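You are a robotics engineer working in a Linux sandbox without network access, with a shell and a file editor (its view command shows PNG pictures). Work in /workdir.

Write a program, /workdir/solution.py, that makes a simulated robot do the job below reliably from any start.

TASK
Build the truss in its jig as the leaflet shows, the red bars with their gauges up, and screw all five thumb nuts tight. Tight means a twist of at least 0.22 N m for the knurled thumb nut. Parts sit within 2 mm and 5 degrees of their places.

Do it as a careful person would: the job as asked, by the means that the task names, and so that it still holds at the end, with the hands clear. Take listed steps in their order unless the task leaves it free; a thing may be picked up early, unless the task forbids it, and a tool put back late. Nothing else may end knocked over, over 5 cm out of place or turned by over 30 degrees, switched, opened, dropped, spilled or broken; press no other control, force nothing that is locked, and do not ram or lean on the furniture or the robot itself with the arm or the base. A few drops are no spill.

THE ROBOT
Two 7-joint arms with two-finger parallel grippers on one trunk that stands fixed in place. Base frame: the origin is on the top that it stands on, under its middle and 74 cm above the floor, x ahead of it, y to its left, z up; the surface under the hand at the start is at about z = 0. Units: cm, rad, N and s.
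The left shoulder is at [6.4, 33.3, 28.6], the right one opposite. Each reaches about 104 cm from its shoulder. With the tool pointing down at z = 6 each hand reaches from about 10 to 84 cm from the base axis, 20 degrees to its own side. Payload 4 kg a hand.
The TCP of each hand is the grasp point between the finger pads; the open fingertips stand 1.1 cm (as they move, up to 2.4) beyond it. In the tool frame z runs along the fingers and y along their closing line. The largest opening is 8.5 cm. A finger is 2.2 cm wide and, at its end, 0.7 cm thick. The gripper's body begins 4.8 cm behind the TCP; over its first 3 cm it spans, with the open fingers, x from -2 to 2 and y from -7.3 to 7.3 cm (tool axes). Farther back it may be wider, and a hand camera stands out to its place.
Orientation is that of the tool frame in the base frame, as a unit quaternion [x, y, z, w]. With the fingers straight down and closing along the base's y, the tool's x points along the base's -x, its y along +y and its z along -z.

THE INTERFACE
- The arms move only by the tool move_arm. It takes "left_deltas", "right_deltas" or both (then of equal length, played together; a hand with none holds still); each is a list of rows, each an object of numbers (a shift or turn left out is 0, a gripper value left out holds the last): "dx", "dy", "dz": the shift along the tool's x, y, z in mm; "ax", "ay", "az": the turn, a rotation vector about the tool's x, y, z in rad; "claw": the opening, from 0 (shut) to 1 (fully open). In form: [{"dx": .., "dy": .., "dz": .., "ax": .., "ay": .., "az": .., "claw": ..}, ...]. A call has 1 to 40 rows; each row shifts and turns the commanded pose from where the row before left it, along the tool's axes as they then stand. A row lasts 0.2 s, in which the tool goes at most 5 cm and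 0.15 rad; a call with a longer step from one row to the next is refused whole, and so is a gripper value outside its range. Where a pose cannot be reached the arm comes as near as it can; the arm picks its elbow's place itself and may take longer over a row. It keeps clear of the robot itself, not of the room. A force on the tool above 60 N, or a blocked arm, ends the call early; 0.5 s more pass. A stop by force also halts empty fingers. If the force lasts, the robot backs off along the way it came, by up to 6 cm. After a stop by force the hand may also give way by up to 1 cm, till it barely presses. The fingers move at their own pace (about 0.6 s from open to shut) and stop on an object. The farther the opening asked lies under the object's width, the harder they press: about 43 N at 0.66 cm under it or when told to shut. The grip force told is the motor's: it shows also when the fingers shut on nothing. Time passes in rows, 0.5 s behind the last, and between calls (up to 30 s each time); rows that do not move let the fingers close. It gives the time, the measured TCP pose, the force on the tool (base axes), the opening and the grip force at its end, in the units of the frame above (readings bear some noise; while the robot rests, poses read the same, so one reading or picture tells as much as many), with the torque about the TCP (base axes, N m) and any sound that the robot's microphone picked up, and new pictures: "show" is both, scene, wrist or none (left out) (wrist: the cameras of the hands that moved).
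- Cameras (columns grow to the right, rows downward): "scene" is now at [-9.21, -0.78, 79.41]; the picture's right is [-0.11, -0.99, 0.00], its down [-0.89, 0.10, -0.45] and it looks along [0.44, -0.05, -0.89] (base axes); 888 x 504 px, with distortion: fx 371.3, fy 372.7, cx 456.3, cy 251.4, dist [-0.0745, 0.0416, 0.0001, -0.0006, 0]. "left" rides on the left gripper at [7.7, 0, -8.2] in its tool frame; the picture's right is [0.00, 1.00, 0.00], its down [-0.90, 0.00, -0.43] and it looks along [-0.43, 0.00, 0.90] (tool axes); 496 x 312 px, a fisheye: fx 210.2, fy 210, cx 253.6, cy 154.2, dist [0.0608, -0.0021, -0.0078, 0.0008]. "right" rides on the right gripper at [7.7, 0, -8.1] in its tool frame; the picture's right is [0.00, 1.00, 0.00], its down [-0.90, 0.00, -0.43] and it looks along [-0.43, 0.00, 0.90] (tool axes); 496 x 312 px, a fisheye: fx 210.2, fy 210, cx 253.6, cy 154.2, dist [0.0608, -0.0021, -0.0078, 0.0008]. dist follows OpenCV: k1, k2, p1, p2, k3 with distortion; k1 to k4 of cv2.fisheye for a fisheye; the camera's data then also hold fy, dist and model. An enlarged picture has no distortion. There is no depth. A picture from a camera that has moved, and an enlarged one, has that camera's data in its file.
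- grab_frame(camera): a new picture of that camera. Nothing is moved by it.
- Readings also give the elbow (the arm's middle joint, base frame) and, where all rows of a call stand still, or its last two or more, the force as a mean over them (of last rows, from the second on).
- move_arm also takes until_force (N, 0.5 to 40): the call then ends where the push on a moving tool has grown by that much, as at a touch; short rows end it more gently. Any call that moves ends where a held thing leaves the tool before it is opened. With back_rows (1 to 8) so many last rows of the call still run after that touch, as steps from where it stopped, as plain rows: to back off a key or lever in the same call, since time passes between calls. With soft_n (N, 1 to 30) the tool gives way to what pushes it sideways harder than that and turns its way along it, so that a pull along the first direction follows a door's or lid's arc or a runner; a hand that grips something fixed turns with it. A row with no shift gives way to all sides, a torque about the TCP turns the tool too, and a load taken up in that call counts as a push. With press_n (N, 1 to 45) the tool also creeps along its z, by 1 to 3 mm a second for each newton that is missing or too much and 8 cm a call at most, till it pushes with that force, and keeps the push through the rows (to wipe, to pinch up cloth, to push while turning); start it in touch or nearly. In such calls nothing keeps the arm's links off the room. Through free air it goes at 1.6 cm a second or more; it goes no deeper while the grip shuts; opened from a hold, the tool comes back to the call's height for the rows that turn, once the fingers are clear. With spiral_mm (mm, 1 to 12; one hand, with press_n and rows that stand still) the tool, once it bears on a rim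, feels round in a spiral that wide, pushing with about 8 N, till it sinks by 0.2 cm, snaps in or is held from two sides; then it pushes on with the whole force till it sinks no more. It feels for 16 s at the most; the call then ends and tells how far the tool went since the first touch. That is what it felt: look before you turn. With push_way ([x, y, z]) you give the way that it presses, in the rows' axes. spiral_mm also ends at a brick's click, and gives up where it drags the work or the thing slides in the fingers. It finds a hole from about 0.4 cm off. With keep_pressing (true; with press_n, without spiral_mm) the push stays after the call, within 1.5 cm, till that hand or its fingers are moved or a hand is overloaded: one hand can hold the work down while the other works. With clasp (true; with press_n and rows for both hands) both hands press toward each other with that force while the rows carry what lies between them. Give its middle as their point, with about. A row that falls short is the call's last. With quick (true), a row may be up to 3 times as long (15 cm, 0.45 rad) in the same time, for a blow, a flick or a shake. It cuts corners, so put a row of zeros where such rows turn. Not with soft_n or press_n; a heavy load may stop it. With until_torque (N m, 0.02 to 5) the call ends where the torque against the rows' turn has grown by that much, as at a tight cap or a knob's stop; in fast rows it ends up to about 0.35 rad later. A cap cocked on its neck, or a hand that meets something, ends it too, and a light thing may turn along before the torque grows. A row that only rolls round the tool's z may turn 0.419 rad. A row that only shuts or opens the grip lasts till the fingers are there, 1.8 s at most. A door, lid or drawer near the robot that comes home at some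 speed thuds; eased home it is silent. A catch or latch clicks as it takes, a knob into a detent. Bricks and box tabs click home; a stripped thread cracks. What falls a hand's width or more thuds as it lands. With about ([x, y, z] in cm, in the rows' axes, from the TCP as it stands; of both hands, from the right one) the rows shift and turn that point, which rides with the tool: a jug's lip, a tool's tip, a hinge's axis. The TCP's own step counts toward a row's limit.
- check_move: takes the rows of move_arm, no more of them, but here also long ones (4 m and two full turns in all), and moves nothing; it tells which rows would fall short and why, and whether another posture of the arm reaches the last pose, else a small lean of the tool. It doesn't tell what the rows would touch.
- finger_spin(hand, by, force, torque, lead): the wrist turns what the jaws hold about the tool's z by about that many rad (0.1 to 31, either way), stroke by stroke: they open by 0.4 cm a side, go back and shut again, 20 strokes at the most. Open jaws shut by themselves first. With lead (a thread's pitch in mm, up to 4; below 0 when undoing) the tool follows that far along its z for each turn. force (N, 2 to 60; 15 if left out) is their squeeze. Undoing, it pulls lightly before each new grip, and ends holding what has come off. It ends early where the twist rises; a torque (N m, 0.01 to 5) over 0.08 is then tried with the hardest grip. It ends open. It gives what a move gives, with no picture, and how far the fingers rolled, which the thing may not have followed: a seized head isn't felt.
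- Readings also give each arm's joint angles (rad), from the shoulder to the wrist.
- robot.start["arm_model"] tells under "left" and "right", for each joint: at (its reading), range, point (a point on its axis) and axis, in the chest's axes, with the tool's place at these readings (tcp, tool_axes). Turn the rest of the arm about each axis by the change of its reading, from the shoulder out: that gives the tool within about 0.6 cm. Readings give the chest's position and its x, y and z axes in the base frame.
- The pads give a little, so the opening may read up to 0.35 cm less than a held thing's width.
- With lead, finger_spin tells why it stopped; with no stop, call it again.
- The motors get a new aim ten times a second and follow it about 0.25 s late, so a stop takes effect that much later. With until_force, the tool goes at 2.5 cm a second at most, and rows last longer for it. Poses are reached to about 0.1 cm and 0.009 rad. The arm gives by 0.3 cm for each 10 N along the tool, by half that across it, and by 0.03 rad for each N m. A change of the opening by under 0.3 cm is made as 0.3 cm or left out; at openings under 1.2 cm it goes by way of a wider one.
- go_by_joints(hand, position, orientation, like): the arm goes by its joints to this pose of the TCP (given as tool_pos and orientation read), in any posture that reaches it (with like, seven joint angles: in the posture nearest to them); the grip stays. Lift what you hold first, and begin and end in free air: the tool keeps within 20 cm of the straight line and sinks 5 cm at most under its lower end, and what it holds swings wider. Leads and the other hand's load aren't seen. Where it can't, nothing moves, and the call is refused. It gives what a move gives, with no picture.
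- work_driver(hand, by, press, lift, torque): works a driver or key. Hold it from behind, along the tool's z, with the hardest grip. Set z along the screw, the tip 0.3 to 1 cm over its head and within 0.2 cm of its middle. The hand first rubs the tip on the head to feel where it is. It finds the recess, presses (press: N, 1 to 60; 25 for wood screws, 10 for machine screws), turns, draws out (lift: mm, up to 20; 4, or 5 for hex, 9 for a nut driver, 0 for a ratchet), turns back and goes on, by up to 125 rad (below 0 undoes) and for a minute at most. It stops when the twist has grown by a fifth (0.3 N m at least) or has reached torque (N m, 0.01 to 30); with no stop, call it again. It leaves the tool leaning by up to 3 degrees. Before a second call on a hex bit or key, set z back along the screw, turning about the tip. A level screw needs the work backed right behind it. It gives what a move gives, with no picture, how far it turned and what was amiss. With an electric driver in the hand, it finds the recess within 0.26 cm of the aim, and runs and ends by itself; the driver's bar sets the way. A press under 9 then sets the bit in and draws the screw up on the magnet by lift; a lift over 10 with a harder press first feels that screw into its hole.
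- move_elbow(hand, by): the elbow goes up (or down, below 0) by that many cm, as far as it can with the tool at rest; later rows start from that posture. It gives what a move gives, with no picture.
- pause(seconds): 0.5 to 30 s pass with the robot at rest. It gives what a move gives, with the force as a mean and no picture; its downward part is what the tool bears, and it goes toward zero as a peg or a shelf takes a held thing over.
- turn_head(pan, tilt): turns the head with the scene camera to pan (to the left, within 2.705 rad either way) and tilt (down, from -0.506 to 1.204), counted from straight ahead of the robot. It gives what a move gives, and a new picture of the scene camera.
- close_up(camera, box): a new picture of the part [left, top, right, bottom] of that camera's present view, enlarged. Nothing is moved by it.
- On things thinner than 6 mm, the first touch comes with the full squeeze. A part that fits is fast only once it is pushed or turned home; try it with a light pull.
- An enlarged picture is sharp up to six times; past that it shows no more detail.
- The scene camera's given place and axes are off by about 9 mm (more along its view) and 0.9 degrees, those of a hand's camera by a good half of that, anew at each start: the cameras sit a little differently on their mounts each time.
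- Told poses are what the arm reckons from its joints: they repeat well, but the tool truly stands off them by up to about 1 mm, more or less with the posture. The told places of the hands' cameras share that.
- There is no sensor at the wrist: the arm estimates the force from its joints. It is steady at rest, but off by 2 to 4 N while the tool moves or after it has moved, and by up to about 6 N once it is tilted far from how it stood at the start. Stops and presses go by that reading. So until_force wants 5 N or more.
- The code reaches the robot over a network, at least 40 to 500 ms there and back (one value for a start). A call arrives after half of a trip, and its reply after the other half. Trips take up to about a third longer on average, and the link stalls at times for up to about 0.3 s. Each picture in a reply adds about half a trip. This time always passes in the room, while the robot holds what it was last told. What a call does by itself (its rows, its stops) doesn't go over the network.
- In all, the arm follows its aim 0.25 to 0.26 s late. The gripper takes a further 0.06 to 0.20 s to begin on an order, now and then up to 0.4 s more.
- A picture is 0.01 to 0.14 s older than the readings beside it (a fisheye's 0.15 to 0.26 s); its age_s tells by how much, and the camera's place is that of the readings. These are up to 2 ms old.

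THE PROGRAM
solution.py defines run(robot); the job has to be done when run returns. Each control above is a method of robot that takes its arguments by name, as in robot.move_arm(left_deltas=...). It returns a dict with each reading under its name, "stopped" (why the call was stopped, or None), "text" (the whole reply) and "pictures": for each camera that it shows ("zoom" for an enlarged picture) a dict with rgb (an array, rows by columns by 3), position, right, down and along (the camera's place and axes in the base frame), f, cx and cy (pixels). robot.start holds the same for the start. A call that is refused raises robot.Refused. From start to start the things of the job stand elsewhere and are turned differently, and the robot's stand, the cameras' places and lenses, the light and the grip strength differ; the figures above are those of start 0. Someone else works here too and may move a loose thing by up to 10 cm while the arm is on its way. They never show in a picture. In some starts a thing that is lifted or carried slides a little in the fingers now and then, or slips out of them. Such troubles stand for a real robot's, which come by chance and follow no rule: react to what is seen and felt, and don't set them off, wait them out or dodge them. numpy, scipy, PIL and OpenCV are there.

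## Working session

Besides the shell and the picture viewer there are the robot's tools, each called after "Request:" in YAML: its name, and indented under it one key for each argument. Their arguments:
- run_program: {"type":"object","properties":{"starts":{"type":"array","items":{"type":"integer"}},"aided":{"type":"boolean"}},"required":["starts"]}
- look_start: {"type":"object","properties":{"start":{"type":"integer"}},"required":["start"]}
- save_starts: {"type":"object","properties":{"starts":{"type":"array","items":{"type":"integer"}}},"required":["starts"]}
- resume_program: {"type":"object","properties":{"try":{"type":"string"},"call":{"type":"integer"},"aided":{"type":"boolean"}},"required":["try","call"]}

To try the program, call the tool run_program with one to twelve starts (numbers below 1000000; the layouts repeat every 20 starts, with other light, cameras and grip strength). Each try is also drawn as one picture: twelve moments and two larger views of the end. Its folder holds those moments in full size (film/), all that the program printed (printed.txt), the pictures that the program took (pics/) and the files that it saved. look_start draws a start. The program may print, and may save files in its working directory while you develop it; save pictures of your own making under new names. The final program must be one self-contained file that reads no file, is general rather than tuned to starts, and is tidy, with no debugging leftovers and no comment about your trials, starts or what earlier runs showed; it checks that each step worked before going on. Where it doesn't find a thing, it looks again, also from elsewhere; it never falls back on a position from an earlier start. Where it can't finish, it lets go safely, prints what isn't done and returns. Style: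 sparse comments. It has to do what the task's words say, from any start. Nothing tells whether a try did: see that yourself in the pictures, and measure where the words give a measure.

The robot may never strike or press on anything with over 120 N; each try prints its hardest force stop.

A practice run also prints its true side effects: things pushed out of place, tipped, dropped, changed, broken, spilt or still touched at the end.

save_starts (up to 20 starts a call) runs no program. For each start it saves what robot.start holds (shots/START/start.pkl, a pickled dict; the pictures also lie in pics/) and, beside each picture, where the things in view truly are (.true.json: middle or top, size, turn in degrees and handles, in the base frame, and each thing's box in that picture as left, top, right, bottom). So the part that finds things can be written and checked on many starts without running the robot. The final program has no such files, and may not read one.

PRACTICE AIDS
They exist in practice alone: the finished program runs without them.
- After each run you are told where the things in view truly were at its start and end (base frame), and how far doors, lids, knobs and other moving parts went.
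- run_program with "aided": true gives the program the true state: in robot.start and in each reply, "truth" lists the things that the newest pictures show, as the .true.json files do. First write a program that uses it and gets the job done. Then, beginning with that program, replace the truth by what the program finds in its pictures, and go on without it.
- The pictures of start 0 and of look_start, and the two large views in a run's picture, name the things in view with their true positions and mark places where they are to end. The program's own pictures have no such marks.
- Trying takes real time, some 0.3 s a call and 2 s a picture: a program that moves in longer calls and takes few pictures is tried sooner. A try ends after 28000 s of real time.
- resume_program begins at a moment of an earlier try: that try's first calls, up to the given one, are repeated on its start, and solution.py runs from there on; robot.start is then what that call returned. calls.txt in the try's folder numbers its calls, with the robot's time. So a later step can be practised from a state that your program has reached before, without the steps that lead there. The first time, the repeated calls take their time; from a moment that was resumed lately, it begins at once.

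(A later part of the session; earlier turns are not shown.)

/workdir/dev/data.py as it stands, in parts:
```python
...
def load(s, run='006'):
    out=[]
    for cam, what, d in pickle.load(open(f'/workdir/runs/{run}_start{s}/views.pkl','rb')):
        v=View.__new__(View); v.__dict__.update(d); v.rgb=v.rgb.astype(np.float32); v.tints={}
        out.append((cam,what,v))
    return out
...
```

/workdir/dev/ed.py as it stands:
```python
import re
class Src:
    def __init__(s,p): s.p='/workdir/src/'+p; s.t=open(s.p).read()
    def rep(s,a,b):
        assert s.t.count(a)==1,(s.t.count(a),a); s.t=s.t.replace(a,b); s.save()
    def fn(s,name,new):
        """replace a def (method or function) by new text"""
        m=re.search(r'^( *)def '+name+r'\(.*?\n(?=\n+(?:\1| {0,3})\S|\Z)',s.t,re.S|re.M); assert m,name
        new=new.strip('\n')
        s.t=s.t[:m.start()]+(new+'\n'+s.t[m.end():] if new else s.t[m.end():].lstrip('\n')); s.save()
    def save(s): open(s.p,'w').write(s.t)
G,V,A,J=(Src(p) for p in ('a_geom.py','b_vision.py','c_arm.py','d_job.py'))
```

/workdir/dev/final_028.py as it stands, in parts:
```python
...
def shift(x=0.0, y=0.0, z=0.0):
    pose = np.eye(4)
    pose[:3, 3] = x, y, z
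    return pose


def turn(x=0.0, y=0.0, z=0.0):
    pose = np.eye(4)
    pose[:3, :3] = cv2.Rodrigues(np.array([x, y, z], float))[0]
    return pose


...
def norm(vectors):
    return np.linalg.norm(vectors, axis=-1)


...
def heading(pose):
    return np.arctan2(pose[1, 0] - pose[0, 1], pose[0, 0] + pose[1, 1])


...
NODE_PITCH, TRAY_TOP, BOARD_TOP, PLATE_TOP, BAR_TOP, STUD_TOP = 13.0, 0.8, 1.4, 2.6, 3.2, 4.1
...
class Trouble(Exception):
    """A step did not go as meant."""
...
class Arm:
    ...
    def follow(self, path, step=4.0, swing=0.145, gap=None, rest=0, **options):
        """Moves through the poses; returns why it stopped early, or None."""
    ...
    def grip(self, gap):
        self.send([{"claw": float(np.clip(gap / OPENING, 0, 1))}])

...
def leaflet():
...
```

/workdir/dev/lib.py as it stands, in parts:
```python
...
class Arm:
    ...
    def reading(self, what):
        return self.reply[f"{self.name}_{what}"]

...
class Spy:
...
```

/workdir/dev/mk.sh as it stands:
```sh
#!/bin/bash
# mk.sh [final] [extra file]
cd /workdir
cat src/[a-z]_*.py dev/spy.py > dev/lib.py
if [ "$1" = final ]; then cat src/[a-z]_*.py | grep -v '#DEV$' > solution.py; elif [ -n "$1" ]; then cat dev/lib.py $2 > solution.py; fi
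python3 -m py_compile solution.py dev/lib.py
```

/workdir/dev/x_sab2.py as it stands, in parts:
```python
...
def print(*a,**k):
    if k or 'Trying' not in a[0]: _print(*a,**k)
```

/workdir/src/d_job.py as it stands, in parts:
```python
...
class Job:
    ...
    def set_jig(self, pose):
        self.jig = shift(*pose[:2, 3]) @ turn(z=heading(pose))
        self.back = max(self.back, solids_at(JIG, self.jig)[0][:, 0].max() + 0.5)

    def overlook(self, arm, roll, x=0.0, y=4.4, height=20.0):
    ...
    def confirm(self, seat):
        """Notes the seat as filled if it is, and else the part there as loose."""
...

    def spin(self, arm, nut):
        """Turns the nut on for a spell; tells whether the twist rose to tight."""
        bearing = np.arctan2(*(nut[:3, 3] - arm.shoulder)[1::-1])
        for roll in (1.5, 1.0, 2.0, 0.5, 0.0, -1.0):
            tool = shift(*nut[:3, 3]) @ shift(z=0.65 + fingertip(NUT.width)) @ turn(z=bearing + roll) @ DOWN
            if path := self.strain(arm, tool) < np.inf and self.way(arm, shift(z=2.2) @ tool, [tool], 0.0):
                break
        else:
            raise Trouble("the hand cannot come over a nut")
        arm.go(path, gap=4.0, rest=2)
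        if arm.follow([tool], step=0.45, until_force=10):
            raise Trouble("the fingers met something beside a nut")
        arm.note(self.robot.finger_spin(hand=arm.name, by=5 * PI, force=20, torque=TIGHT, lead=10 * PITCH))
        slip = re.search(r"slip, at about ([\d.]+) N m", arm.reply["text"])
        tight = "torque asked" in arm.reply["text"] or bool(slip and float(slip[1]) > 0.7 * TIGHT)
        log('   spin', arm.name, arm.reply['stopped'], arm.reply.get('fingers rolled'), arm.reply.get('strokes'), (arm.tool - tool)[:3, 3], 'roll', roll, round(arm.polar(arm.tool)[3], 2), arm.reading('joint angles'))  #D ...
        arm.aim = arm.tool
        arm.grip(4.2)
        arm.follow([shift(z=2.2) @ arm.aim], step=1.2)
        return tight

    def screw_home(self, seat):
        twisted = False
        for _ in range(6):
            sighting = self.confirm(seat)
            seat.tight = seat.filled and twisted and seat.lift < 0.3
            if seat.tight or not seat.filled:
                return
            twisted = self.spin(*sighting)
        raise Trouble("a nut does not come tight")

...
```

```bash
cd /workdir; cat > solution.py <<'E'
import numpy as np
def run(robot):
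    hand='right'
    def mv(rows, **k): return robot.move_arm(right_deltas=rows, **k)
    def show(tag, r): print(tag, (r['stopped'] or '')[:110], r['right_wrist_torque'][2], r['right_joint angles'][6], r['right_finger_gap'], r['right_gripper_force'], r['right_force'], r['right_tool_pos'])
    r = mv([{'az': -0.14}]*2); show('a', r)
    if r['right_joint angles'][6] < -3.0: r = mv([{'az': 0.14}]*8); show('b', r)
    for rep, (step, tq) in enumerate([(0.04, 0.3), (0.04, 0.3), (0.08, 0.3), (0.04, 0.4)]):
        r = mv([{'claw': 0.0}]); show('shut', r)
        j = r['right_joint angles'][6]
        r = mv([{'az': step}]*20, until_torque=tq); show(f'twist {step} {tq}', r)
        r = mv([{'claw': 0.5}]); show('open', r)
    r = mv([{'claw': 0.0}]); show('shut', r)
    T=[]
    for i in range(12):
        r = mv([{'az': 0.02}]); T.append(r['right_wrist_torque'][2])
    print(T)
    r = mv([{'claw': 0.5}]); show('open', r)
E
```

```text
(no output)
```

Request:
resume_program:
  try: "028_start330"
  call: 403
  aided: true

```text
start 330: the program ran to its end; ended at 1045 s after 27 calls; force stops 0; side effects: none; picture: runs/030_start330/film.png
truly, at the start (base frame, cm): truss jig middle [29.0, 10.9, 1.3], turned 8.0 degrees; gusset plate middle [38.5, 42.7, 2.2], turned -90.0 degrees; gusset plate middle [36.3, 29.0, 1.9], turned -2.0 degrees; gusset plate middle [30.1, 43.6, 2.2], turned -36.0 degrees; gusset plate middle [30.0, 34.3, 2.2], turned -90.0 degrees; gusset plate middle [21.5, 42.7, 2.2], turned -90.0 degrees; chord bar middle [37.5, -14.3, 2.1], turned 0.0 degrees; chord bar middle [37.5, -24.5, 2.1], turned 0.0 degrees; chord bar middle [37.5, -31.3, 2.1], turned 0.0 degrees; plain bar middle [37.5, -21.1, 2.1], turned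 0.0 degrees; plain bar middle [37.5, -34.7, 2.1], turned 0.0 degrees; gauged bar middle [37.5, -17.7, 2.1], turned 0.0 degrees; gauged bar middle [37.5, -27.9, 2.1], turned 0.0 degrees; load hanger middle [21.7, 34.3, 1.9], turned -90.0 degrees; knurled thumb nut middle [26.5, -16.0, 1.6], turned -90.0 degrees; knurled thumb nut middle [26.5, -24.5, 1.6], turned -90.0 degrees
truly, at the end (base frame, cm): truss jig middle [29.0, 10.9, 1.3], turned 8.0 degrees; gusset plate middle [21.6, 16.8, 2.8], turned -171.0 degrees; gusset plate middle [16.8, 4.7, 2.8], turned 6.0 degrees; gusset plate middle [42.5, 8.3, 2.8], turned -112.0 degrees; gusset plate middle [29.6, 6.5, 2.8], turned -175.0 degrees; gusset plate middle [34.6, 18.6, 2.8], turned -112.0 degrees; chord bar middle [23.2, 5.6, 2.9], turned 9.0 degrees; chord bar middle [36.1, 7.4, 2.9], turned 8.0 degrees; chord bar middle [28.1, 17.7, 2.9], turned 8.0 degrees; plain bar middle [25.7, 11.7, 2.9], turned 128.0 degrees; plain bar middle [38.5, 13.5, 2.9], turned 128.0 degrees; gauged bar middle [19.3, 10.7, 2.9], turned 68.0 degrees; gauged bar middle [32.1, 12.5, 2.9], turned 68.0 degrees; load hanger middle [30.0, 3.3, 2.9], turned 7.0 degrees; knurled thumb nut middle [16.7, 4.7, 4.0], turned -44.0 degrees; knurled thumb nut middle [29.6, 6.5, 4.0], turned -64.0 degrees
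a  -0.08 -2.786 4.08 0.1 [-0.5, 0.8, 1.3] [29.6, 6.56, 6.3]
shut  -0.11 -2.789 2.81 20.9 [-0.3, -0.2, 2.6] [29.65, 6.53, 6.32]
twist 0.04 0.3 stopped in row 10 (right hand): the torque grew by the amount asked; the commanded pose is now the measured on 0.0 -2.972 2.64 21.4 [-0.8, 0.6, 1.8] [29.6, 6.5, 6.34]
open  -0.06 -2.972 4.28 0.0 [-0.7, 1.3, 1.5] [29.61, 6.5, 6.34]
shut  -0.04 -2.972 2.64 20.9 [-0.5, 1.1, 1.7] [29.6, 6.49, 6.33]
twist 0.04 0.3 stopped in row 2 (right hand): the torque grew by the amount asked; the commanded pose is now the measured one 0.03 -2.978 2.64 21.4 [-0.6, 2.0, 0.7] [29.59, 6.49, 6.33]
open  -0.06 -2.978 4.28 0.0 [-0.7, 2.2, 0.6] [29.59, 6.49, 6.33]
shut  -0.03 -2.978 2.64 21.0 [-0.7, 2.3, 0.7] [29.59, 6.49, 6.33]
twist 0.08 0.3 stopped in row 3 (right hand): the torque grew by the amount asked; the commanded pose is now the measured one 0.14 -3.009 2.68 20.1 [-0.7, 1.7, 2.1] [29.59, 6.49, 6.33]
open  0.04 -3.009 4.2 0.1 [-0.5, 1.6, 1.9] [29.59, 6.49, 6.33]
shut  0.12 -3.007 2.68 21.1 [-0.6, 1.7, 1.9] [29.59, 6.49, 6.33]
twist 0.04 0.4  0.03 -3.056 2.84 21.2 [-0.1, 1.7, 4.1] [29.58, 6.51, 6.38]
open  -0.08 -3.056 4.24 0.0 [0.3, 2.3, 1.4] [29.58, 6.51, 6.37]
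shut  -0.07 -3.056 2.84 20.5 [0.3, 2.1, 1.8] [29.58, 6.51, 6.38]
[-0.07, -0.05, -0.05, -0.05, -0.07, -0.06, -0.06, -0.06, -0.05, -0.04, -0.07, -0.06]
open  -0.08 -3.056 4.24 0.0 [0.4, 2.3, 1.6] [29.58, 6.51, 6.38]
```

```bash
cd /workdir; cp dev/final_028.py solution.py; cat dev/resume.py; echo; echo "false torque stops while starting nuts: $(cat runs/02[0-7]_*/log.txt | grep -c 'torque grew') of $(cat runs/02[0-7]_*/log.txt | grep -c ' started ')"; grep -n "overdue" src/d_job.py
```

```text
# resume.py RUN N [extra.py] -> builds solution.py that goes on from the state dumped at call N
import sys,pickle,os,json,subprocess
run,n=sys.argv[1],int(sys.argv[2]); d='/workdir/runs/'+run; st=None
if os.path.exists(d+'/states.pkl'):
    with open(d+'/states.pkl','rb') as f:
        while True:
            try: s=pickle.load(f)
            except EOFError: break
            if s['n']<=n: st=s
else: st=pickle.load(open(d+'/state.pkl','rb'))
open('/workdir/dev/x_res.py','w').write(f'''

_ST={st!r}
_S['n']={n}
_init=Job.__init__
def _i(self,robot):
    robot.start=dict(robot.start); robot.start['pictures']=dict(scene=_ST['lens']); _init(self,robot)
Job.__init__=_i
def _prep(self):
    for a,c in zip(self.arms,_ST['corr']): a.correction=np.array(c)
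    self.scene_correction=np.array(_ST['scene']); self.jig=np.array(_ST['jig']); self.back=_ST['back']
    for s,f,t in zip(self.seats,_ST['filled'],_ST['tight']): s.filled,s.tight,s.checked,s.lift=f,t,any(_ST['filled'][13:]),0.3*(s.kind is NUT and f and not t)
    self.survey([k for k in KINDS if any(s.kind is k and not s.filled for s in self.seats)])
Job.prepare=_prep
'''+(open(sys.argv[3]).read() if len(sys.argv)>3 else ''))
subprocess.run(['/workdir/dev/mk.sh','dev','/workdir/dev/x_res.py'])

false torque stops while starting nuts: 9 of 150
```

```bash
cd /workdir; grep -B1 -A1 'torque grew' runs/02[0-7]_*/log.txt | sed 's#runs/##; s#/log.txt##; s/the torque grew by the amount asked//' | cut -c1-130
```

```text
023_start130-482/812    nut height 0.66
023_start130:483/816    stop stopped in row 11 (left hand):  []
023_start130-483/816    started [ 0.02  -0.002  0.641] [-1.0, -0.1, 0.6]
--
023_start133-479/966    nut height 0.77
023_start133:480/969    stop stopped in row 8 (left hand):  []
023_start133-480/969    started [ 0.    -0.013  0.755] [1.8, 1.3, 1.9]
--
027_start300-393/566    nut height 0.68
027_start300:394/568    stop stopped in row 6 (right hand):  []
027_start300-394/568    started [-0.037 -0.033  0.651] [-1.2, -0.1, 0.5]
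--
027_start303-358/682    nut height 0.65
027_start303:359/684    stop stopped in row 9 (left hand):  []
027_start303-359/684    started [ 0.038 -0.065  0.618] [0.1, 0.4, -1.1]
--
027_start304-423/956    nut height 0.66
027_start304:424/957    stop stopped in row 3 (left hand):  []
027_start304-424/957    started [ 0.028 -0.013  0.646] [0.9, -1.1, 0.7]
--
027_start306-325/504    nut height 0.71
027_start306:326/505    stop stopped in row 3 (right hand):  []
027_start306-326/505    started [0.129 0.012 0.694] [-0.3, -0.4, 3.8]
--
027_start308-439/919    nut height 0.66
027_start308:440/920    stop stopped in row 3 (left hand):  []
027_start308-440/920    started [ 0.018 -0.026  0.649] [0.9, 1.3, 0.1]
--
027_start310-467/961    nut height 0.7
027_start310:468/964    stop stopped in row 8 (left hand):  []
027_start310-468/964    started [0.08  0.023 0.686] [-0.8, 1.1, 3.6]
--
027_start311-530/1456    nut height 0.61
027_start311:531/1458    stop stopped in row 6 (left hand):  []
027_start311-531/1458    started [-0.002 -0.004  0.604] [1.9, 0.2, -2.5]
```

```bash
cd /workdir/dev; python3 - <<'E'
from ed import *
if 'overdue' not in open('/workdir/src/d_job.py').read():
    J.rep('''    def spin(self, arm, nut):''','''    def spin(self, arm, nut, overdue=False):''')
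    J.rep('''            raise Trouble("the fingers met something beside a nut")
''','''            raise Trouble("the fingers met something beside a nut")
        if overdue:
            # A nut that is fast from the start isn't felt, so it is eased first.
            arm.grip(0.0)
            arm.follow([tool @ turn(z=-1.0)], swing=0.1)
            arm.grip(4.0)
''')
    J.rep('''        for _ in range(6):
            sighting = self.confirm(seat)''','''        for spell in range(6):
            sighting = self.confirm(seat)''')
    J.rep('''self.spin(*sighting)''','''self.spin(*sighting, overdue=spell >= 3)''')
E
cat > x_ease.py <<'E'


def run(robot):
    robot = Spy(robot)
    robot.start = dict(robot.start); robot.start['pictures'] = dict(scene={})
    job = Job(robot)
    job.set_jig(shift(29.6, 6.5) @ turn(z=np.radians(8)))
    arm = job.arms[1]
    arm.follow([shift(z=2.2) @ arm.aim], step=1.2)
    for arm in [job.arms[1]] * 3 + [job.arms[0]] * 2:
        job.overlook(arm, 0.0, 0, 0, 12.0)
        t = job.spin(arm, shift(29.6, 6.5, BAR_TOP), overdue=True)
        print(arm.name, t)
E
./mk.sh dev dev/x_ease.py; cd ..; diff <(cat src/[a-z]_*.py | grep -v '#DEV$') dev/final_028.py
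```

```text
1709c1709
<     def spin(self, arm, nut, overdue=False):
---
>     def spin(self, arm, nut):
1721,1725d1720
<         if overdue:
<             # A nut that is fast from the start isn't felt, so it is eased first.
<             arm.grip(0.0)
<             arm.follow([tool @ turn(z=-1.0)], swing=0.1)
<             arm.grip(4.0)
1736c1731
<         for spell in range(6):
---
>         for _ in range(6):
1741c1736
<             twisted = self.spin(*sighting, overdue=spell >= 3)
---
>             twisted = self.spin(*sighting)
```

Request:
resume_program:
  try: "028_start330"
  call: 403
  aided: true

```text
start 330: the program ran to its end; ended at 1384 s after 64 calls; force stops 0; side effects: none; picture: runs/031_start330/film.png
truly, at the start (base frame, cm): truss jig middle [29.0, 10.9, 1.3], turned 8.0 degrees; gusset plate middle [38.5, 42.7, 2.2], turned -90.0 degrees; gusset plate middle [36.3, 29.0, 1.9], turned -2.0 degrees; gusset plate middle [30.1, 43.6, 2.2], turned -36.0 degrees; gusset plate middle [30.0, 34.3, 2.2], turned -90.0 degrees; gusset plate middle [21.5, 42.7, 2.2], turned -90.0 degrees; chord bar middle [37.5, -14.3, 2.1], turned 0.0 degrees; chord bar middle [37.5, -24.5, 2.1], turned 0.0 degrees; chord bar middle [37.5, -31.3, 2.1], turned 0.0 degrees; plain bar middle [37.5, -21.1, 2.1], turned 0.0 degrees; plain bar middle [37.5, -34.7, 2.1], turned 0.0 degrees; gauged bar middle [37.5, -17.7, 2.1], turned 0.0 degrees; gauged bar middle [37.5, -27.9, 2.1], turned 0.0 degrees; load hanger middle [21.7, 34.3, 1.9], turned -90.0 degrees; knurled thumb nut middle [26.5, -16.0, 1.6], turned -90.0 degrees; knurled thumb nut middle [26.5, -24.5, 1.6], turned -90.0 degrees
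truly, at the end (base frame, cm): truss jig middle [29.0, 10.9, 1.3], turned 8.0 degrees; gusset plate middle [21.7, 16.8, 2.8], turned -171.0 degrees; gusset plate middle [16.8, 4.7, 2.8], turned 6.0 degrees; gusset plate middle [42.5, 8.3, 2.8], turned -112.0 degrees; gusset plate middle [29.6, 6.5, 2.8], turned -175.0 degrees; gusset plate middle [34.6, 18.6, 2.8], turned -113.0 degrees; chord bar middle [23.2, 5.6, 2.9], turned 9.0 degrees; chord bar middle [36.1, 7.3, 2.9], turned 8.0 degrees; chord bar middle [28.1, 17.7, 2.9], turned 8.0 degrees; plain bar middle [25.7, 11.7, 2.9], turned 128.0 degrees; plain bar middle [38.5, 13.5, 2.9], turned 128.0 degrees; gauged bar middle [19.3, 10.7, 2.9], turned 68.0 degrees; gauged bar middle [32.1, 12.5, 2.9], turned 68.0 degrees; load hanger middle [30.0, 3.3, 2.9], turned 7.0 degrees; knurled thumb nut middle [16.8, 4.7, 4.0], turned -43.0 degrees; knurled thumb nut middle [29.6, 6.5, 4.0], turned -67.0 degrees
right True
right True
right True
left False
left False
```

```bash
cd /workdir; cp dev/final_028.py solution.py; d=$(ls -d runs/* | tail -1); echo $d; cut -c1-220 $d/log.txt
```

```text
runs/031_start330
12/1084    spin right the twist at the wrist rose to the torque asked for 8.954 5 [ 0.05   0.02  -0.044] roll 1.5 -0.87 [1.094, 0.67, 0.11, 1.794, -0.127, 0.681, -0.754]
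24/1134    spin right the twist at the wrist rose to the torque asked for 5.829 4 [0.04  0.04  0.006] roll 1.5 -0.88 [1.108, 0.67, 0.117, 1.789, -0.112, 0.688, -0.773]
36/1209    spin right the twist at the wrist rose to the torque asked for 8.988 7 [ 0.04  -0.01   0.016] roll 1.5 -0.88 [1.082, 0.668, 0.087, 1.792, -0.099, 0.682, -0.787]
50/1302    spin left None 14.835 5 [0.05  0.03  0.166] roll 1.5 -2.91 [0.185, 0.761, -0.965, 2.122, 0.956, 0.773, 1.969]
62/1382    spin left None 12.741 6 [0.    0.05  0.196] roll 1.5 -2.91 [0.173, 0.768, -0.976, 2.121, 0.949, 0.777, 1.972]
```

```bash
cd /workdir/dev; cat > x_ease.py <<'E'


def run(robot):
    raw = robot
    robot = Spy(robot)
    robot.start = dict(robot.start); robot.start['pictures'] = dict(scene={})
    job = Job(robot)
    job.set_jig(shift(29.6, 6.5) @ turn(z=np.radians(8)))
    arm = job.arms[1]
    arm.follow([shift(z=2.2) @ arm.aim], step=1.2)

    def yaw(name):
        T = raw.grab_frame(camera=name)['truth']
        T = T['things'] if isinstance(T, dict) else T
        return [t['yaw'] for t in T if 'nut' in t['name'] and abs(t['centre'][0] - 29.6) < 1]

    grip = Arm.grip
    def spy_grip(self, gap):
        grip(self, gap)
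        if gap == 4.0: print('  eased to', yaw(self.name), self.reading('joint angles')[6])
    Arm.grip = spy_grip
    for arm in [job.arms[0]] * 3 + [job.arms[1], job.arms[0]]:
        job.overlook(arm, 0.0, 0, 0, 12.0)
        t = job.spin(arm, shift(29.6, 6.5, BAR_TOP), overdue=True)
        print(arm.name, t, yaw(arm.name))
E
./mk.sh dev dev/x_ease.py
```

```text
(no output)
```

Request:
resume_program:
  try: "028_start330"
  call: 403
  aided: true

```text
start 330: the program ran to its end; ended at 1458 s after 76 calls; force stops 0; side effects: none; picture: runs/032_start330/film.png
truly, at the start (base frame, cm): truss jig middle [29.0, 10.9, 1.3], turned 8.0 degrees; gusset plate middle [38.5, 42.7, 2.2], turned -90.0 degrees; gusset plate middle [36.3, 29.0, 1.9], turned -2.0 degrees; gusset plate middle [30.1, 43.6, 2.2], turned -36.0 degrees; gusset plate middle [30.0, 34.3, 2.2], turned -90.0 degrees; gusset plate middle [21.5, 42.7, 2.2], turned -90.0 degrees; chord bar middle [37.5, -14.3, 2.1], turned 0.0 degrees; chord bar middle [37.5, -24.5, 2.1], turned 0.0 degrees; chord bar middle [37.5, -31.3, 2.1], turned 0.0 degrees; plain bar middle [37.5, -21.1, 2.1], turned 0.0 degrees; plain bar middle [37.5, -34.7, 2.1], turned 0.0 degrees; gauged bar middle [37.5, -17.7, 2.1], turned 0.0 degrees; gauged bar middle [37.5, -27.9, 2.1], turned 0.0 degrees; load hanger middle [21.7, 34.3, 1.9], turned -90.0 degrees; knurled thumb nut middle [26.5, -16.0, 1.6], turned -90.0 degrees; knurled thumb nut middle [26.5, -24.5, 1.6], turned -90.0 degrees
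truly, at the end (base frame, cm): truss jig middle [29.0, 10.9, 1.3], turned 8.0 degrees; gusset plate middle [21.7, 16.8, 2.8], turned -171.0 degrees; gusset plate middle [16.8, 4.7, 2.8], turned 6.0 degrees; gusset plate middle [42.5, 8.3, 2.8], turned -113.0 degrees; gusset plate middle [29.6, 6.5, 2.8], turned -175.0 degrees; gusset plate middle [34.5, 18.6, 2.8], turned -112.0 degrees; chord bar middle [23.2, 5.6, 2.9], turned 9.0 degrees; chord bar middle [36.1, 7.4, 2.9], turned 8.0 degrees; chord bar middle [28.1, 17.6, 2.9], turned 8.0 degrees; plain bar middle [25.7, 11.7, 2.9], turned 128.0 degrees; plain bar middle [38.5, 13.5, 2.9], turned 128.0 degrees; gauged bar middle [19.3, 10.7, 2.9], turned 68.0 degrees; gauged bar middle [32.2, 12.5, 2.9], turned 68.0 degrees; load hanger middle [30.0, 3.3, 2.9], turned 7.0 degrees; knurled thumb nut middle [16.8, 4.7, 4.0], turned -43.0 degrees; knurled thumb nut middle [29.6, 6.5, 4.0], turned -69.0 degrees
  eased to [-63.0] -2.1
left False [-66.0]
  eased to [-65.0] -2.094
left True [-66.0]
  eased to [-65.0] -2.1
left False [-67.0]
  eased to [-66.0] 2.328
right False [-68.0]
  eased to [-67.0] -2.517
left False [-69.0]
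```

```bash
cd /workdir; cp dev/final_028.py solution.py; d=$(ls -d runs/* | tail -1); echo $d; cut -c1-220 $d/log.txt
```

```text
runs/032_start330
13/1100    spin left None 14.835 5 [-0.08   0.02   0.196] roll 1.5 -2.89 [0.19, 0.761, -0.962, 2.119, 0.944, 0.775, 1.963]
25/1170    spin left it turns too hard, or the strokes slip, at about 0.37 N m 8.901 6 [ 0.03  -0.01   0.126] roll 1.5 -2.92 [0.173, 0.771, -0.981, 2.121, 0.96, 0.782, 1.974]
37/1256    spin left None 14.835 5 [0.02  0.01  0.196] roll 1.5 -2.9 [0.188, 0.766, -0.969, 2.112, 0.942, 0.789, 1.974]
51/1355    spin right None 9.756 9 [0.08  0.05  0.106] roll 1.5 -0.99 [1.18, 0.675, 0.225, 1.787, -0.213, 0.705, -0.794]
64/1456    spin left None 9.756 9 [-0.08   0.09   0.216] roll 1.5 0.09 [0.637, 0.538, -0.278, 2.136, 0.304, 0.501, -0.393]
```

```bash
cd /workdir/dev; python3 - <<'E'
from ed import *
if 'overdue' in open('/workdir/src/d_job.py').read():
    J.rep('''    def spin(self, arm, nut, overdue=False):''','''    def spin(self, arm, nut):''')
    J.rep('''        if overdue:
            # A nut that is fast from the start isn't felt, so it is eased first.
            arm.grip(0.0)
            arm.follow([tool @ turn(z=-1.0)], swing=0.1)
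            arm.grip(4.0)
''','')
    J.rep('for spell in range(6):','for _ in range(6):')
    J.rep('''self.spin(*sighting, overdue=spell >= 3)''','''self.spin(*sighting)''')
E
cd /workdir; dev/mk.sh final; md5sum solution.py runs/028_start330/solution.py
python3 - <<'E'
import glob,os,cv2,json,numpy as np
ims=[]
for d in sorted(glob.glob('runs/028_start*')):
    im=cv2.imread(sorted(glob.glob(d+'/film/*.png'))[-1])
    h,w=im.shape[:2]
    c=im[int(h*.33):int(h*.70),int(w*.36):int(w*.57)]
    c=cv2.resize(c,(420,420),interpolation=cv2.INTER_CUBIC); cv2.putText(c,d[-3:],(5,25),0,0.9,(0,0,255),2); ims.append(c)
print(im.shape)
cv2.imwrite('v/a.png',np.vstack([np.hstack(ims[i:i+4]) for i in (0,4,8)]))
E
```

```text
f4296a1442067ffc1dc2b574aa1e5b09  solution.py
f4296a1442067ffc1dc2b574aa1e5b09  runs/028_start330/solution.py
(400, 640, 3)
```

View /workdir/v/a.png

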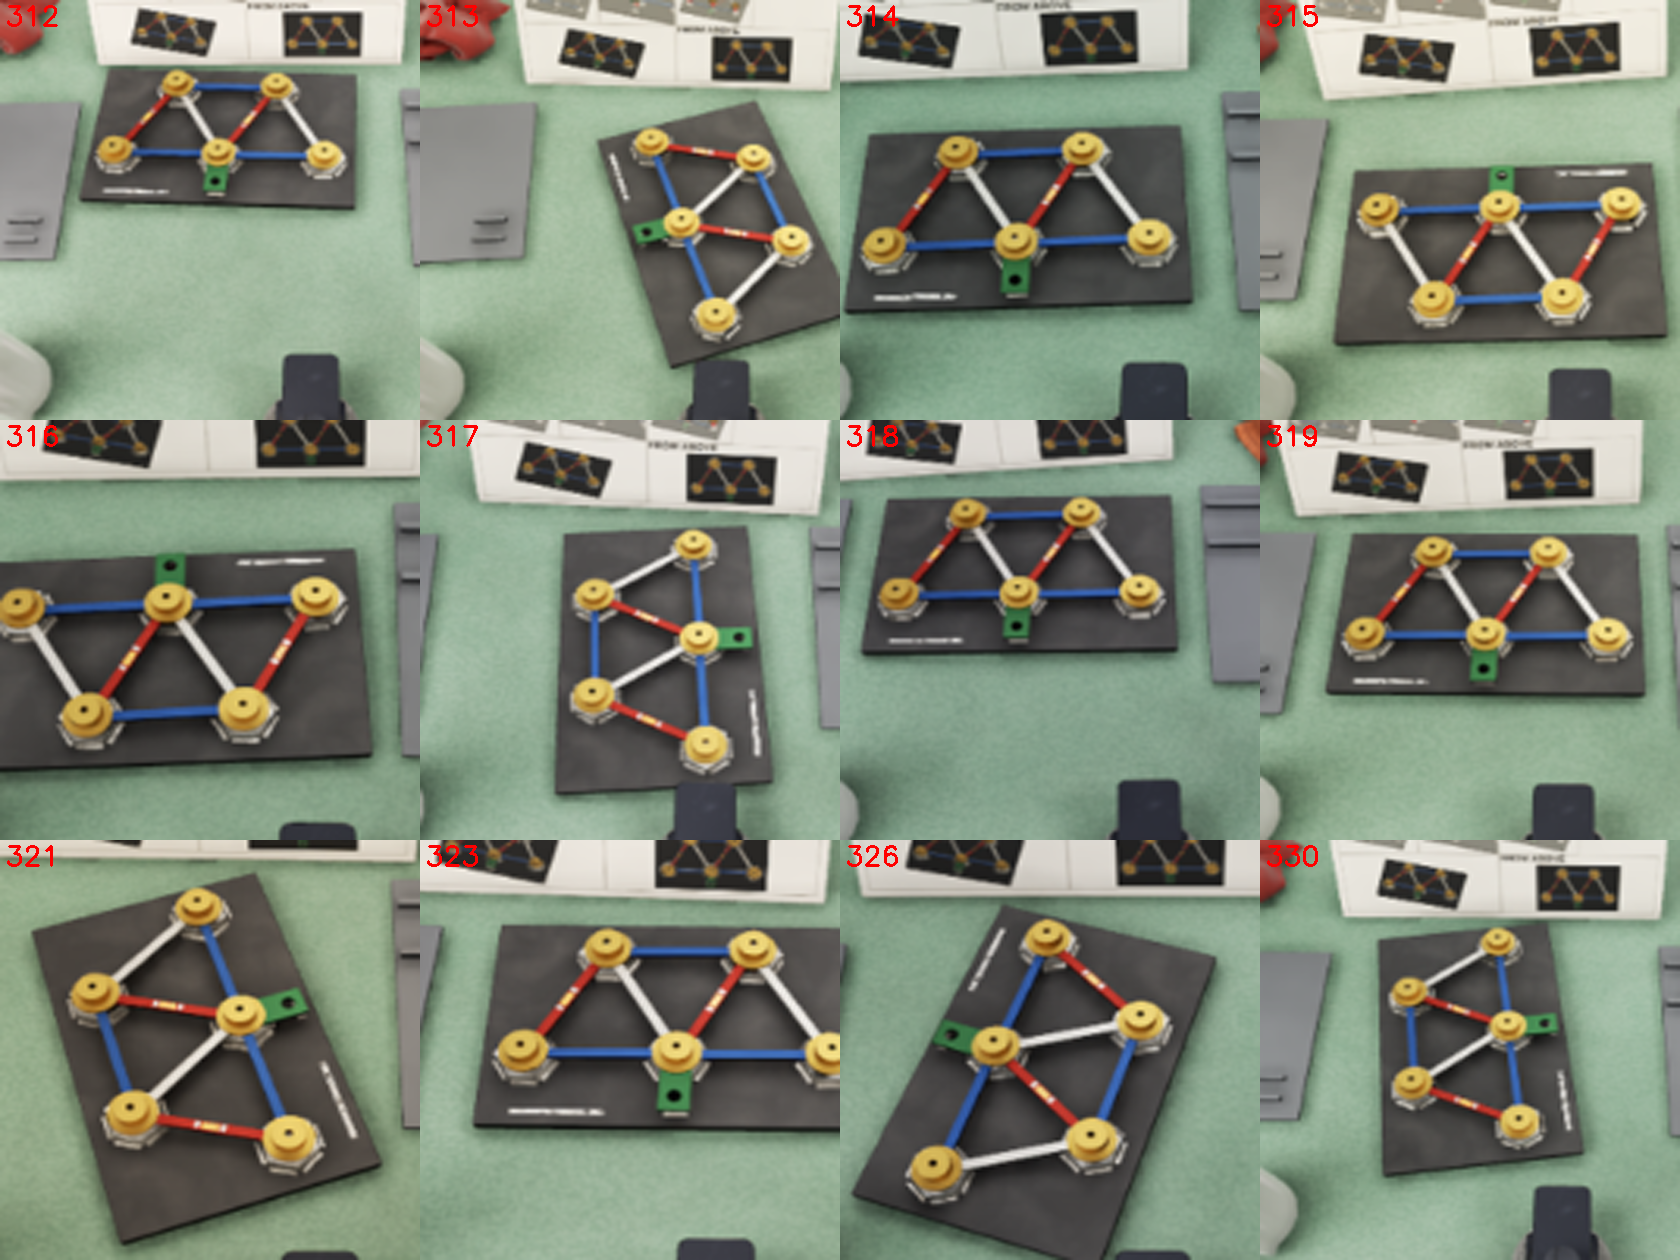

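```bash
cd /workdir; python3 - <<'E'
from solution import *
D={312:"40.8 11.2 -92;47.9 17.4 -155;36.9 24.3 -154;35.9 -1.6 -155;36.4 11.3 146;47.4 4.4 145;36.7 17.8 88;36.2 4.9 89;47.6 11.0 89;42.2 14.4 29;41.7 1.4 29;42.4 20.9 -32;41.9 7.9 -31;33.2 11.5 -93",
313:"28.3 0.8 -161;24.4 -7.8 16;26.9 5.0 16;14.6 0.8 -164;39.2 9.2 -103;36.7 -3.6 76;33.0 7.1 20;20.7 2.9 20;30.5 -5.6 20;31.8 0.7 140;19.5 -3.5 139;37.9 2.8 80;25.6 -1.4 80;25.9 8.1 17",
314:"26.5 13.8 -87;33.0 20.6 -150;22.1 13.6 -89;22.7 0.6 91;21.5 26.6 -90;33.7 7.6 90;21.8 20.1 94;22.4 7.1 93;33.3 14.2 94;27.6 17.1 33;28.2 4.1 33;27.2 23.6 154;27.9 10.6 153;18.9 13.5 -87",
315:"23.7 8.4 91;27.8 21.5 89;28.4 -4.5 149;17.0 1.7 29;28.1 8.5 149;16.7 14.7 149;28.3 2.0 92;28.0 15.0 92;16.9 8.2 92;22.5 5.1 32;22.2 18.1 32;22.7 -1.4 152;22.4 11.6 152;31.4 8.5 90",
316:"25.9 13.1 93;19.4 6.2 151;30.3 13.4 -29;29.5 26.3 -29;31.1 0.4 31;18.7 19.2 31;30.7 6.9 -86;29.9 19.8 94;19.1 12.7 94;24.9 9.8 34;24.1 22.7 34;25.3 3.3 -26;24.5 16.2 154;33.5 13.5 93",
317:"25.8 5.4 4;39.1 1.9 -179;26.1 1.0 -178;18.9 11.8 2;13.2 0.1 -118;31.8 12.7 61;19.6 0.5 4;32.6 1.4 5;25.4 12.2 5;22.5 6.4 125;35.5 7.3 125;16.0 5.9 65;29.0 6.8 65;26.3 -2.3 4",
318:"36.0 13.5 -90;42.9 20.0 148;31.6 13.5 148;42.9 7.0 87;31.6 26.5 -152;31.6 0.5 -152;31.6 20.0 91;31.6 7.0 91;42.8 13.5 91;37.2 16.7 30;37.2 3.7 31;37.3 23.2 -29;37.2 10.2 -29;28.3 13.6 -91",
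319:"31.0 8.5 -90;37.9 15.0 -152;26.6 8.5 -152;26.6 -4.5 88;26.6 21.5 -92;37.9 2.0 87;26.6 15.0 91;26.6 2.0 91;37.8 8.5 91;32.2 11.8 30;32.2 -1.2 31;32.2 18.2 151;32.2 5.2 -29;23.3 8.5 -90",
321:"29.9 10.8 19;43.6 10.9 -163;19.1 2.4 17;33.8 19.4 -103;31.3 6.6 -43;21.5 15.2 -163;25.2 4.5 20;37.5 8.8 20;27.7 17.3 20;26.4 10.9 140;38.7 15.2 140;20.3 8.8 80;32.6 13.0 79;32.4 3.6 20",
323:"31.0 3.5 -90;37.9 -3.0 147;26.6 3.5 -92;26.6 -9.5 148;26.6 16.5 -92;37.9 10.0 -33;26.6 10.0 91;26.6 -3.0 90;37.9 3.5 91;32.3 6.7 31;32.2 -6.2 31;32.3 13.2 151;32.2 0.2 -29;23.4 3.6 -92",
326:"27.5 9.7 162;16.4 17.8 -140;28.8 13.9 -140;19.2 5.1 100;41.2 10.0 -80;31.6 1.2 -140;35.0 11.9 -17;22.6 15.9 -17;25.5 3.2 -17;30.2 7.5 103;17.8 11.5 103;36.4 5.6 43;24.0 9.5 43;29.9 17.0 162",
330:"29.0 10.9 8;21.6 16.8 -175;16.7 4.7 6;42.5 8.3 -114;29.6 6.5 -174;34.5 18.6 -115;23.2 5.6 9;36.1 7.4 9;28.1 17.7 9;25.7 11.7 129;38.5 13.5 128;19.2 10.8 69;32.1 12.5 69;30.0 3.3 7"}
S=leaflet()[:13]
for k,t in D.items():
    R=np.array([r.split() for r in t.split(';')],float); jig=shift(*R[0,:2])@turn(z=np.radians(R[0,2]))@shift(y=-4.4); e=[]
    for s,r in zip(S,R[1:]):
        p=min((jig@o.pose for o in S if o.kind is s.kind),key=lambda p:norm(p[:2,3]-r[:2])); st=360/max(s.kind.symmetry,2)
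        e.append((10*norm(p[:2,3]-r[:2]),abs((r[2]-np.degrees(heading(p))+st/2)%st-st/2)))
    print(k,'max mm, deg:',np.max(e,0).round(1))
E
grep -c "left the tool" runs/028_*/printed.txt | tr '\n' ' '; echo; md5sum solution.py dev/final_028.py
```

```text
312 max mm, deg: [ 0.9 89. ]
313 max mm, deg: [ 1.1 88. ]
314 max mm, deg: [ 1.2 90. ]
315 max mm, deg: [ 1. 89.]
316 max mm, deg: [ 1.4 90. ]
317 max mm, deg: [ 0.9 90. ]
318 max mm, deg: [ 1. 89.]
319 max mm, deg: [ 0.6 90. ]
321 max mm, deg: [ 0.7 89. ]
323 max mm, deg: [ 1.2 88. ]
326 max mm, deg: [ 1.4 90. ]
330 max mm, deg: [ 1. 89.]
runs/028_start312/printed.txt:0 runs/028_start313/printed.txt:1 runs/028_start314/printed.txt:1 runs/028_start315/printed.txt:2 runs/028_start316/printed.txt:0 runs/028_start317/printed.txt:1 runs/028_start318/printed.txt:0 runs/028_start319/printed.txt:1 runs/028_start321/printed.txt:0 runs/028_start323/printed.txt:0 runs/028_start326/printed.txt:1 runs/028_start330/printed.txt:2 
f4296a1442067ffc1dc2b574aa1e5b09  solution.py
f4296a1442067ffc1dc2b574aa1e5b09  dev/final_028.py
```

```bash
cd /workdir; python3 - <<'E'
import json,numpy as np
for c in ('scene','left'):
    for t in json.load(open(f'shots/3/pics/000_{c}.true.json'))['things']:
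        if 'hanger' in t['name']: print({k:t[k] for k in t if k in('name','size','yaw')})
A={312:"-92 -155 -154 -155 146 145 88 89 89 29 29 -32 -31 -93",313:"-161 16 16 -164 -103 76 20 20 20 140 139 80 80 17",314:"-87 -150 -89 91 -90 90 94 93 94 33 33 154 153 -87",315:"91 89 149 29 149 149 92 92 92 32 32 152 152 90",316:"93 151 -29 -29 31 31 -86 94 94 34 34 -26 154 93",317:"4 -179 -178 2 -118 61 4 5 5 125 125 65 65 4",318:"-90 148 148 87 -152 -152 91 91 91 30 31 -29 -29 -91",319:"-90 -152 -152 88 -92 87 91 91 91 30 31 151 -29 -90",321:"19 -163 17 -103 -43 -163 20 20 20 140 140 80 79 20",323:"-90 147 -92 148 -92 -33 91 90 91 31 31 151 -29 -92",326:"162 -140 -140 100 -80 -140 -17 -17 -17 103 103 43 43 162",330:"8 -175 6 -114 -174 -115 9 9 9 129 128 69 69 7"}
a=np.array([v.split() for v in A.values()],float); r=a[:,1:]-a[:,:1]
off=lambda x,s:np.abs((x+s/2)%s-s/2).max()
print('plates',off(r[:,:5],60),'bars',off(r[:,5:12]-[0,0,0,120,120,60,60],180),'hanger',off(r[:,12],180), r[:,12])
E
```

```text
{'name': 'load hanger', 'size': [2.7, 4.9, 0.6], 'yaw': -92.0}
{'name': 'load hanger', 'size': [2.7, 4.9, 0.6], 'yaw': -92.0}
plates 3.0 bars 1.0 hanger 2.0 [ -1. 178.   0.  -1.   0.   0.  -1.   0.   1.  -2.   0.  -1.]
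```

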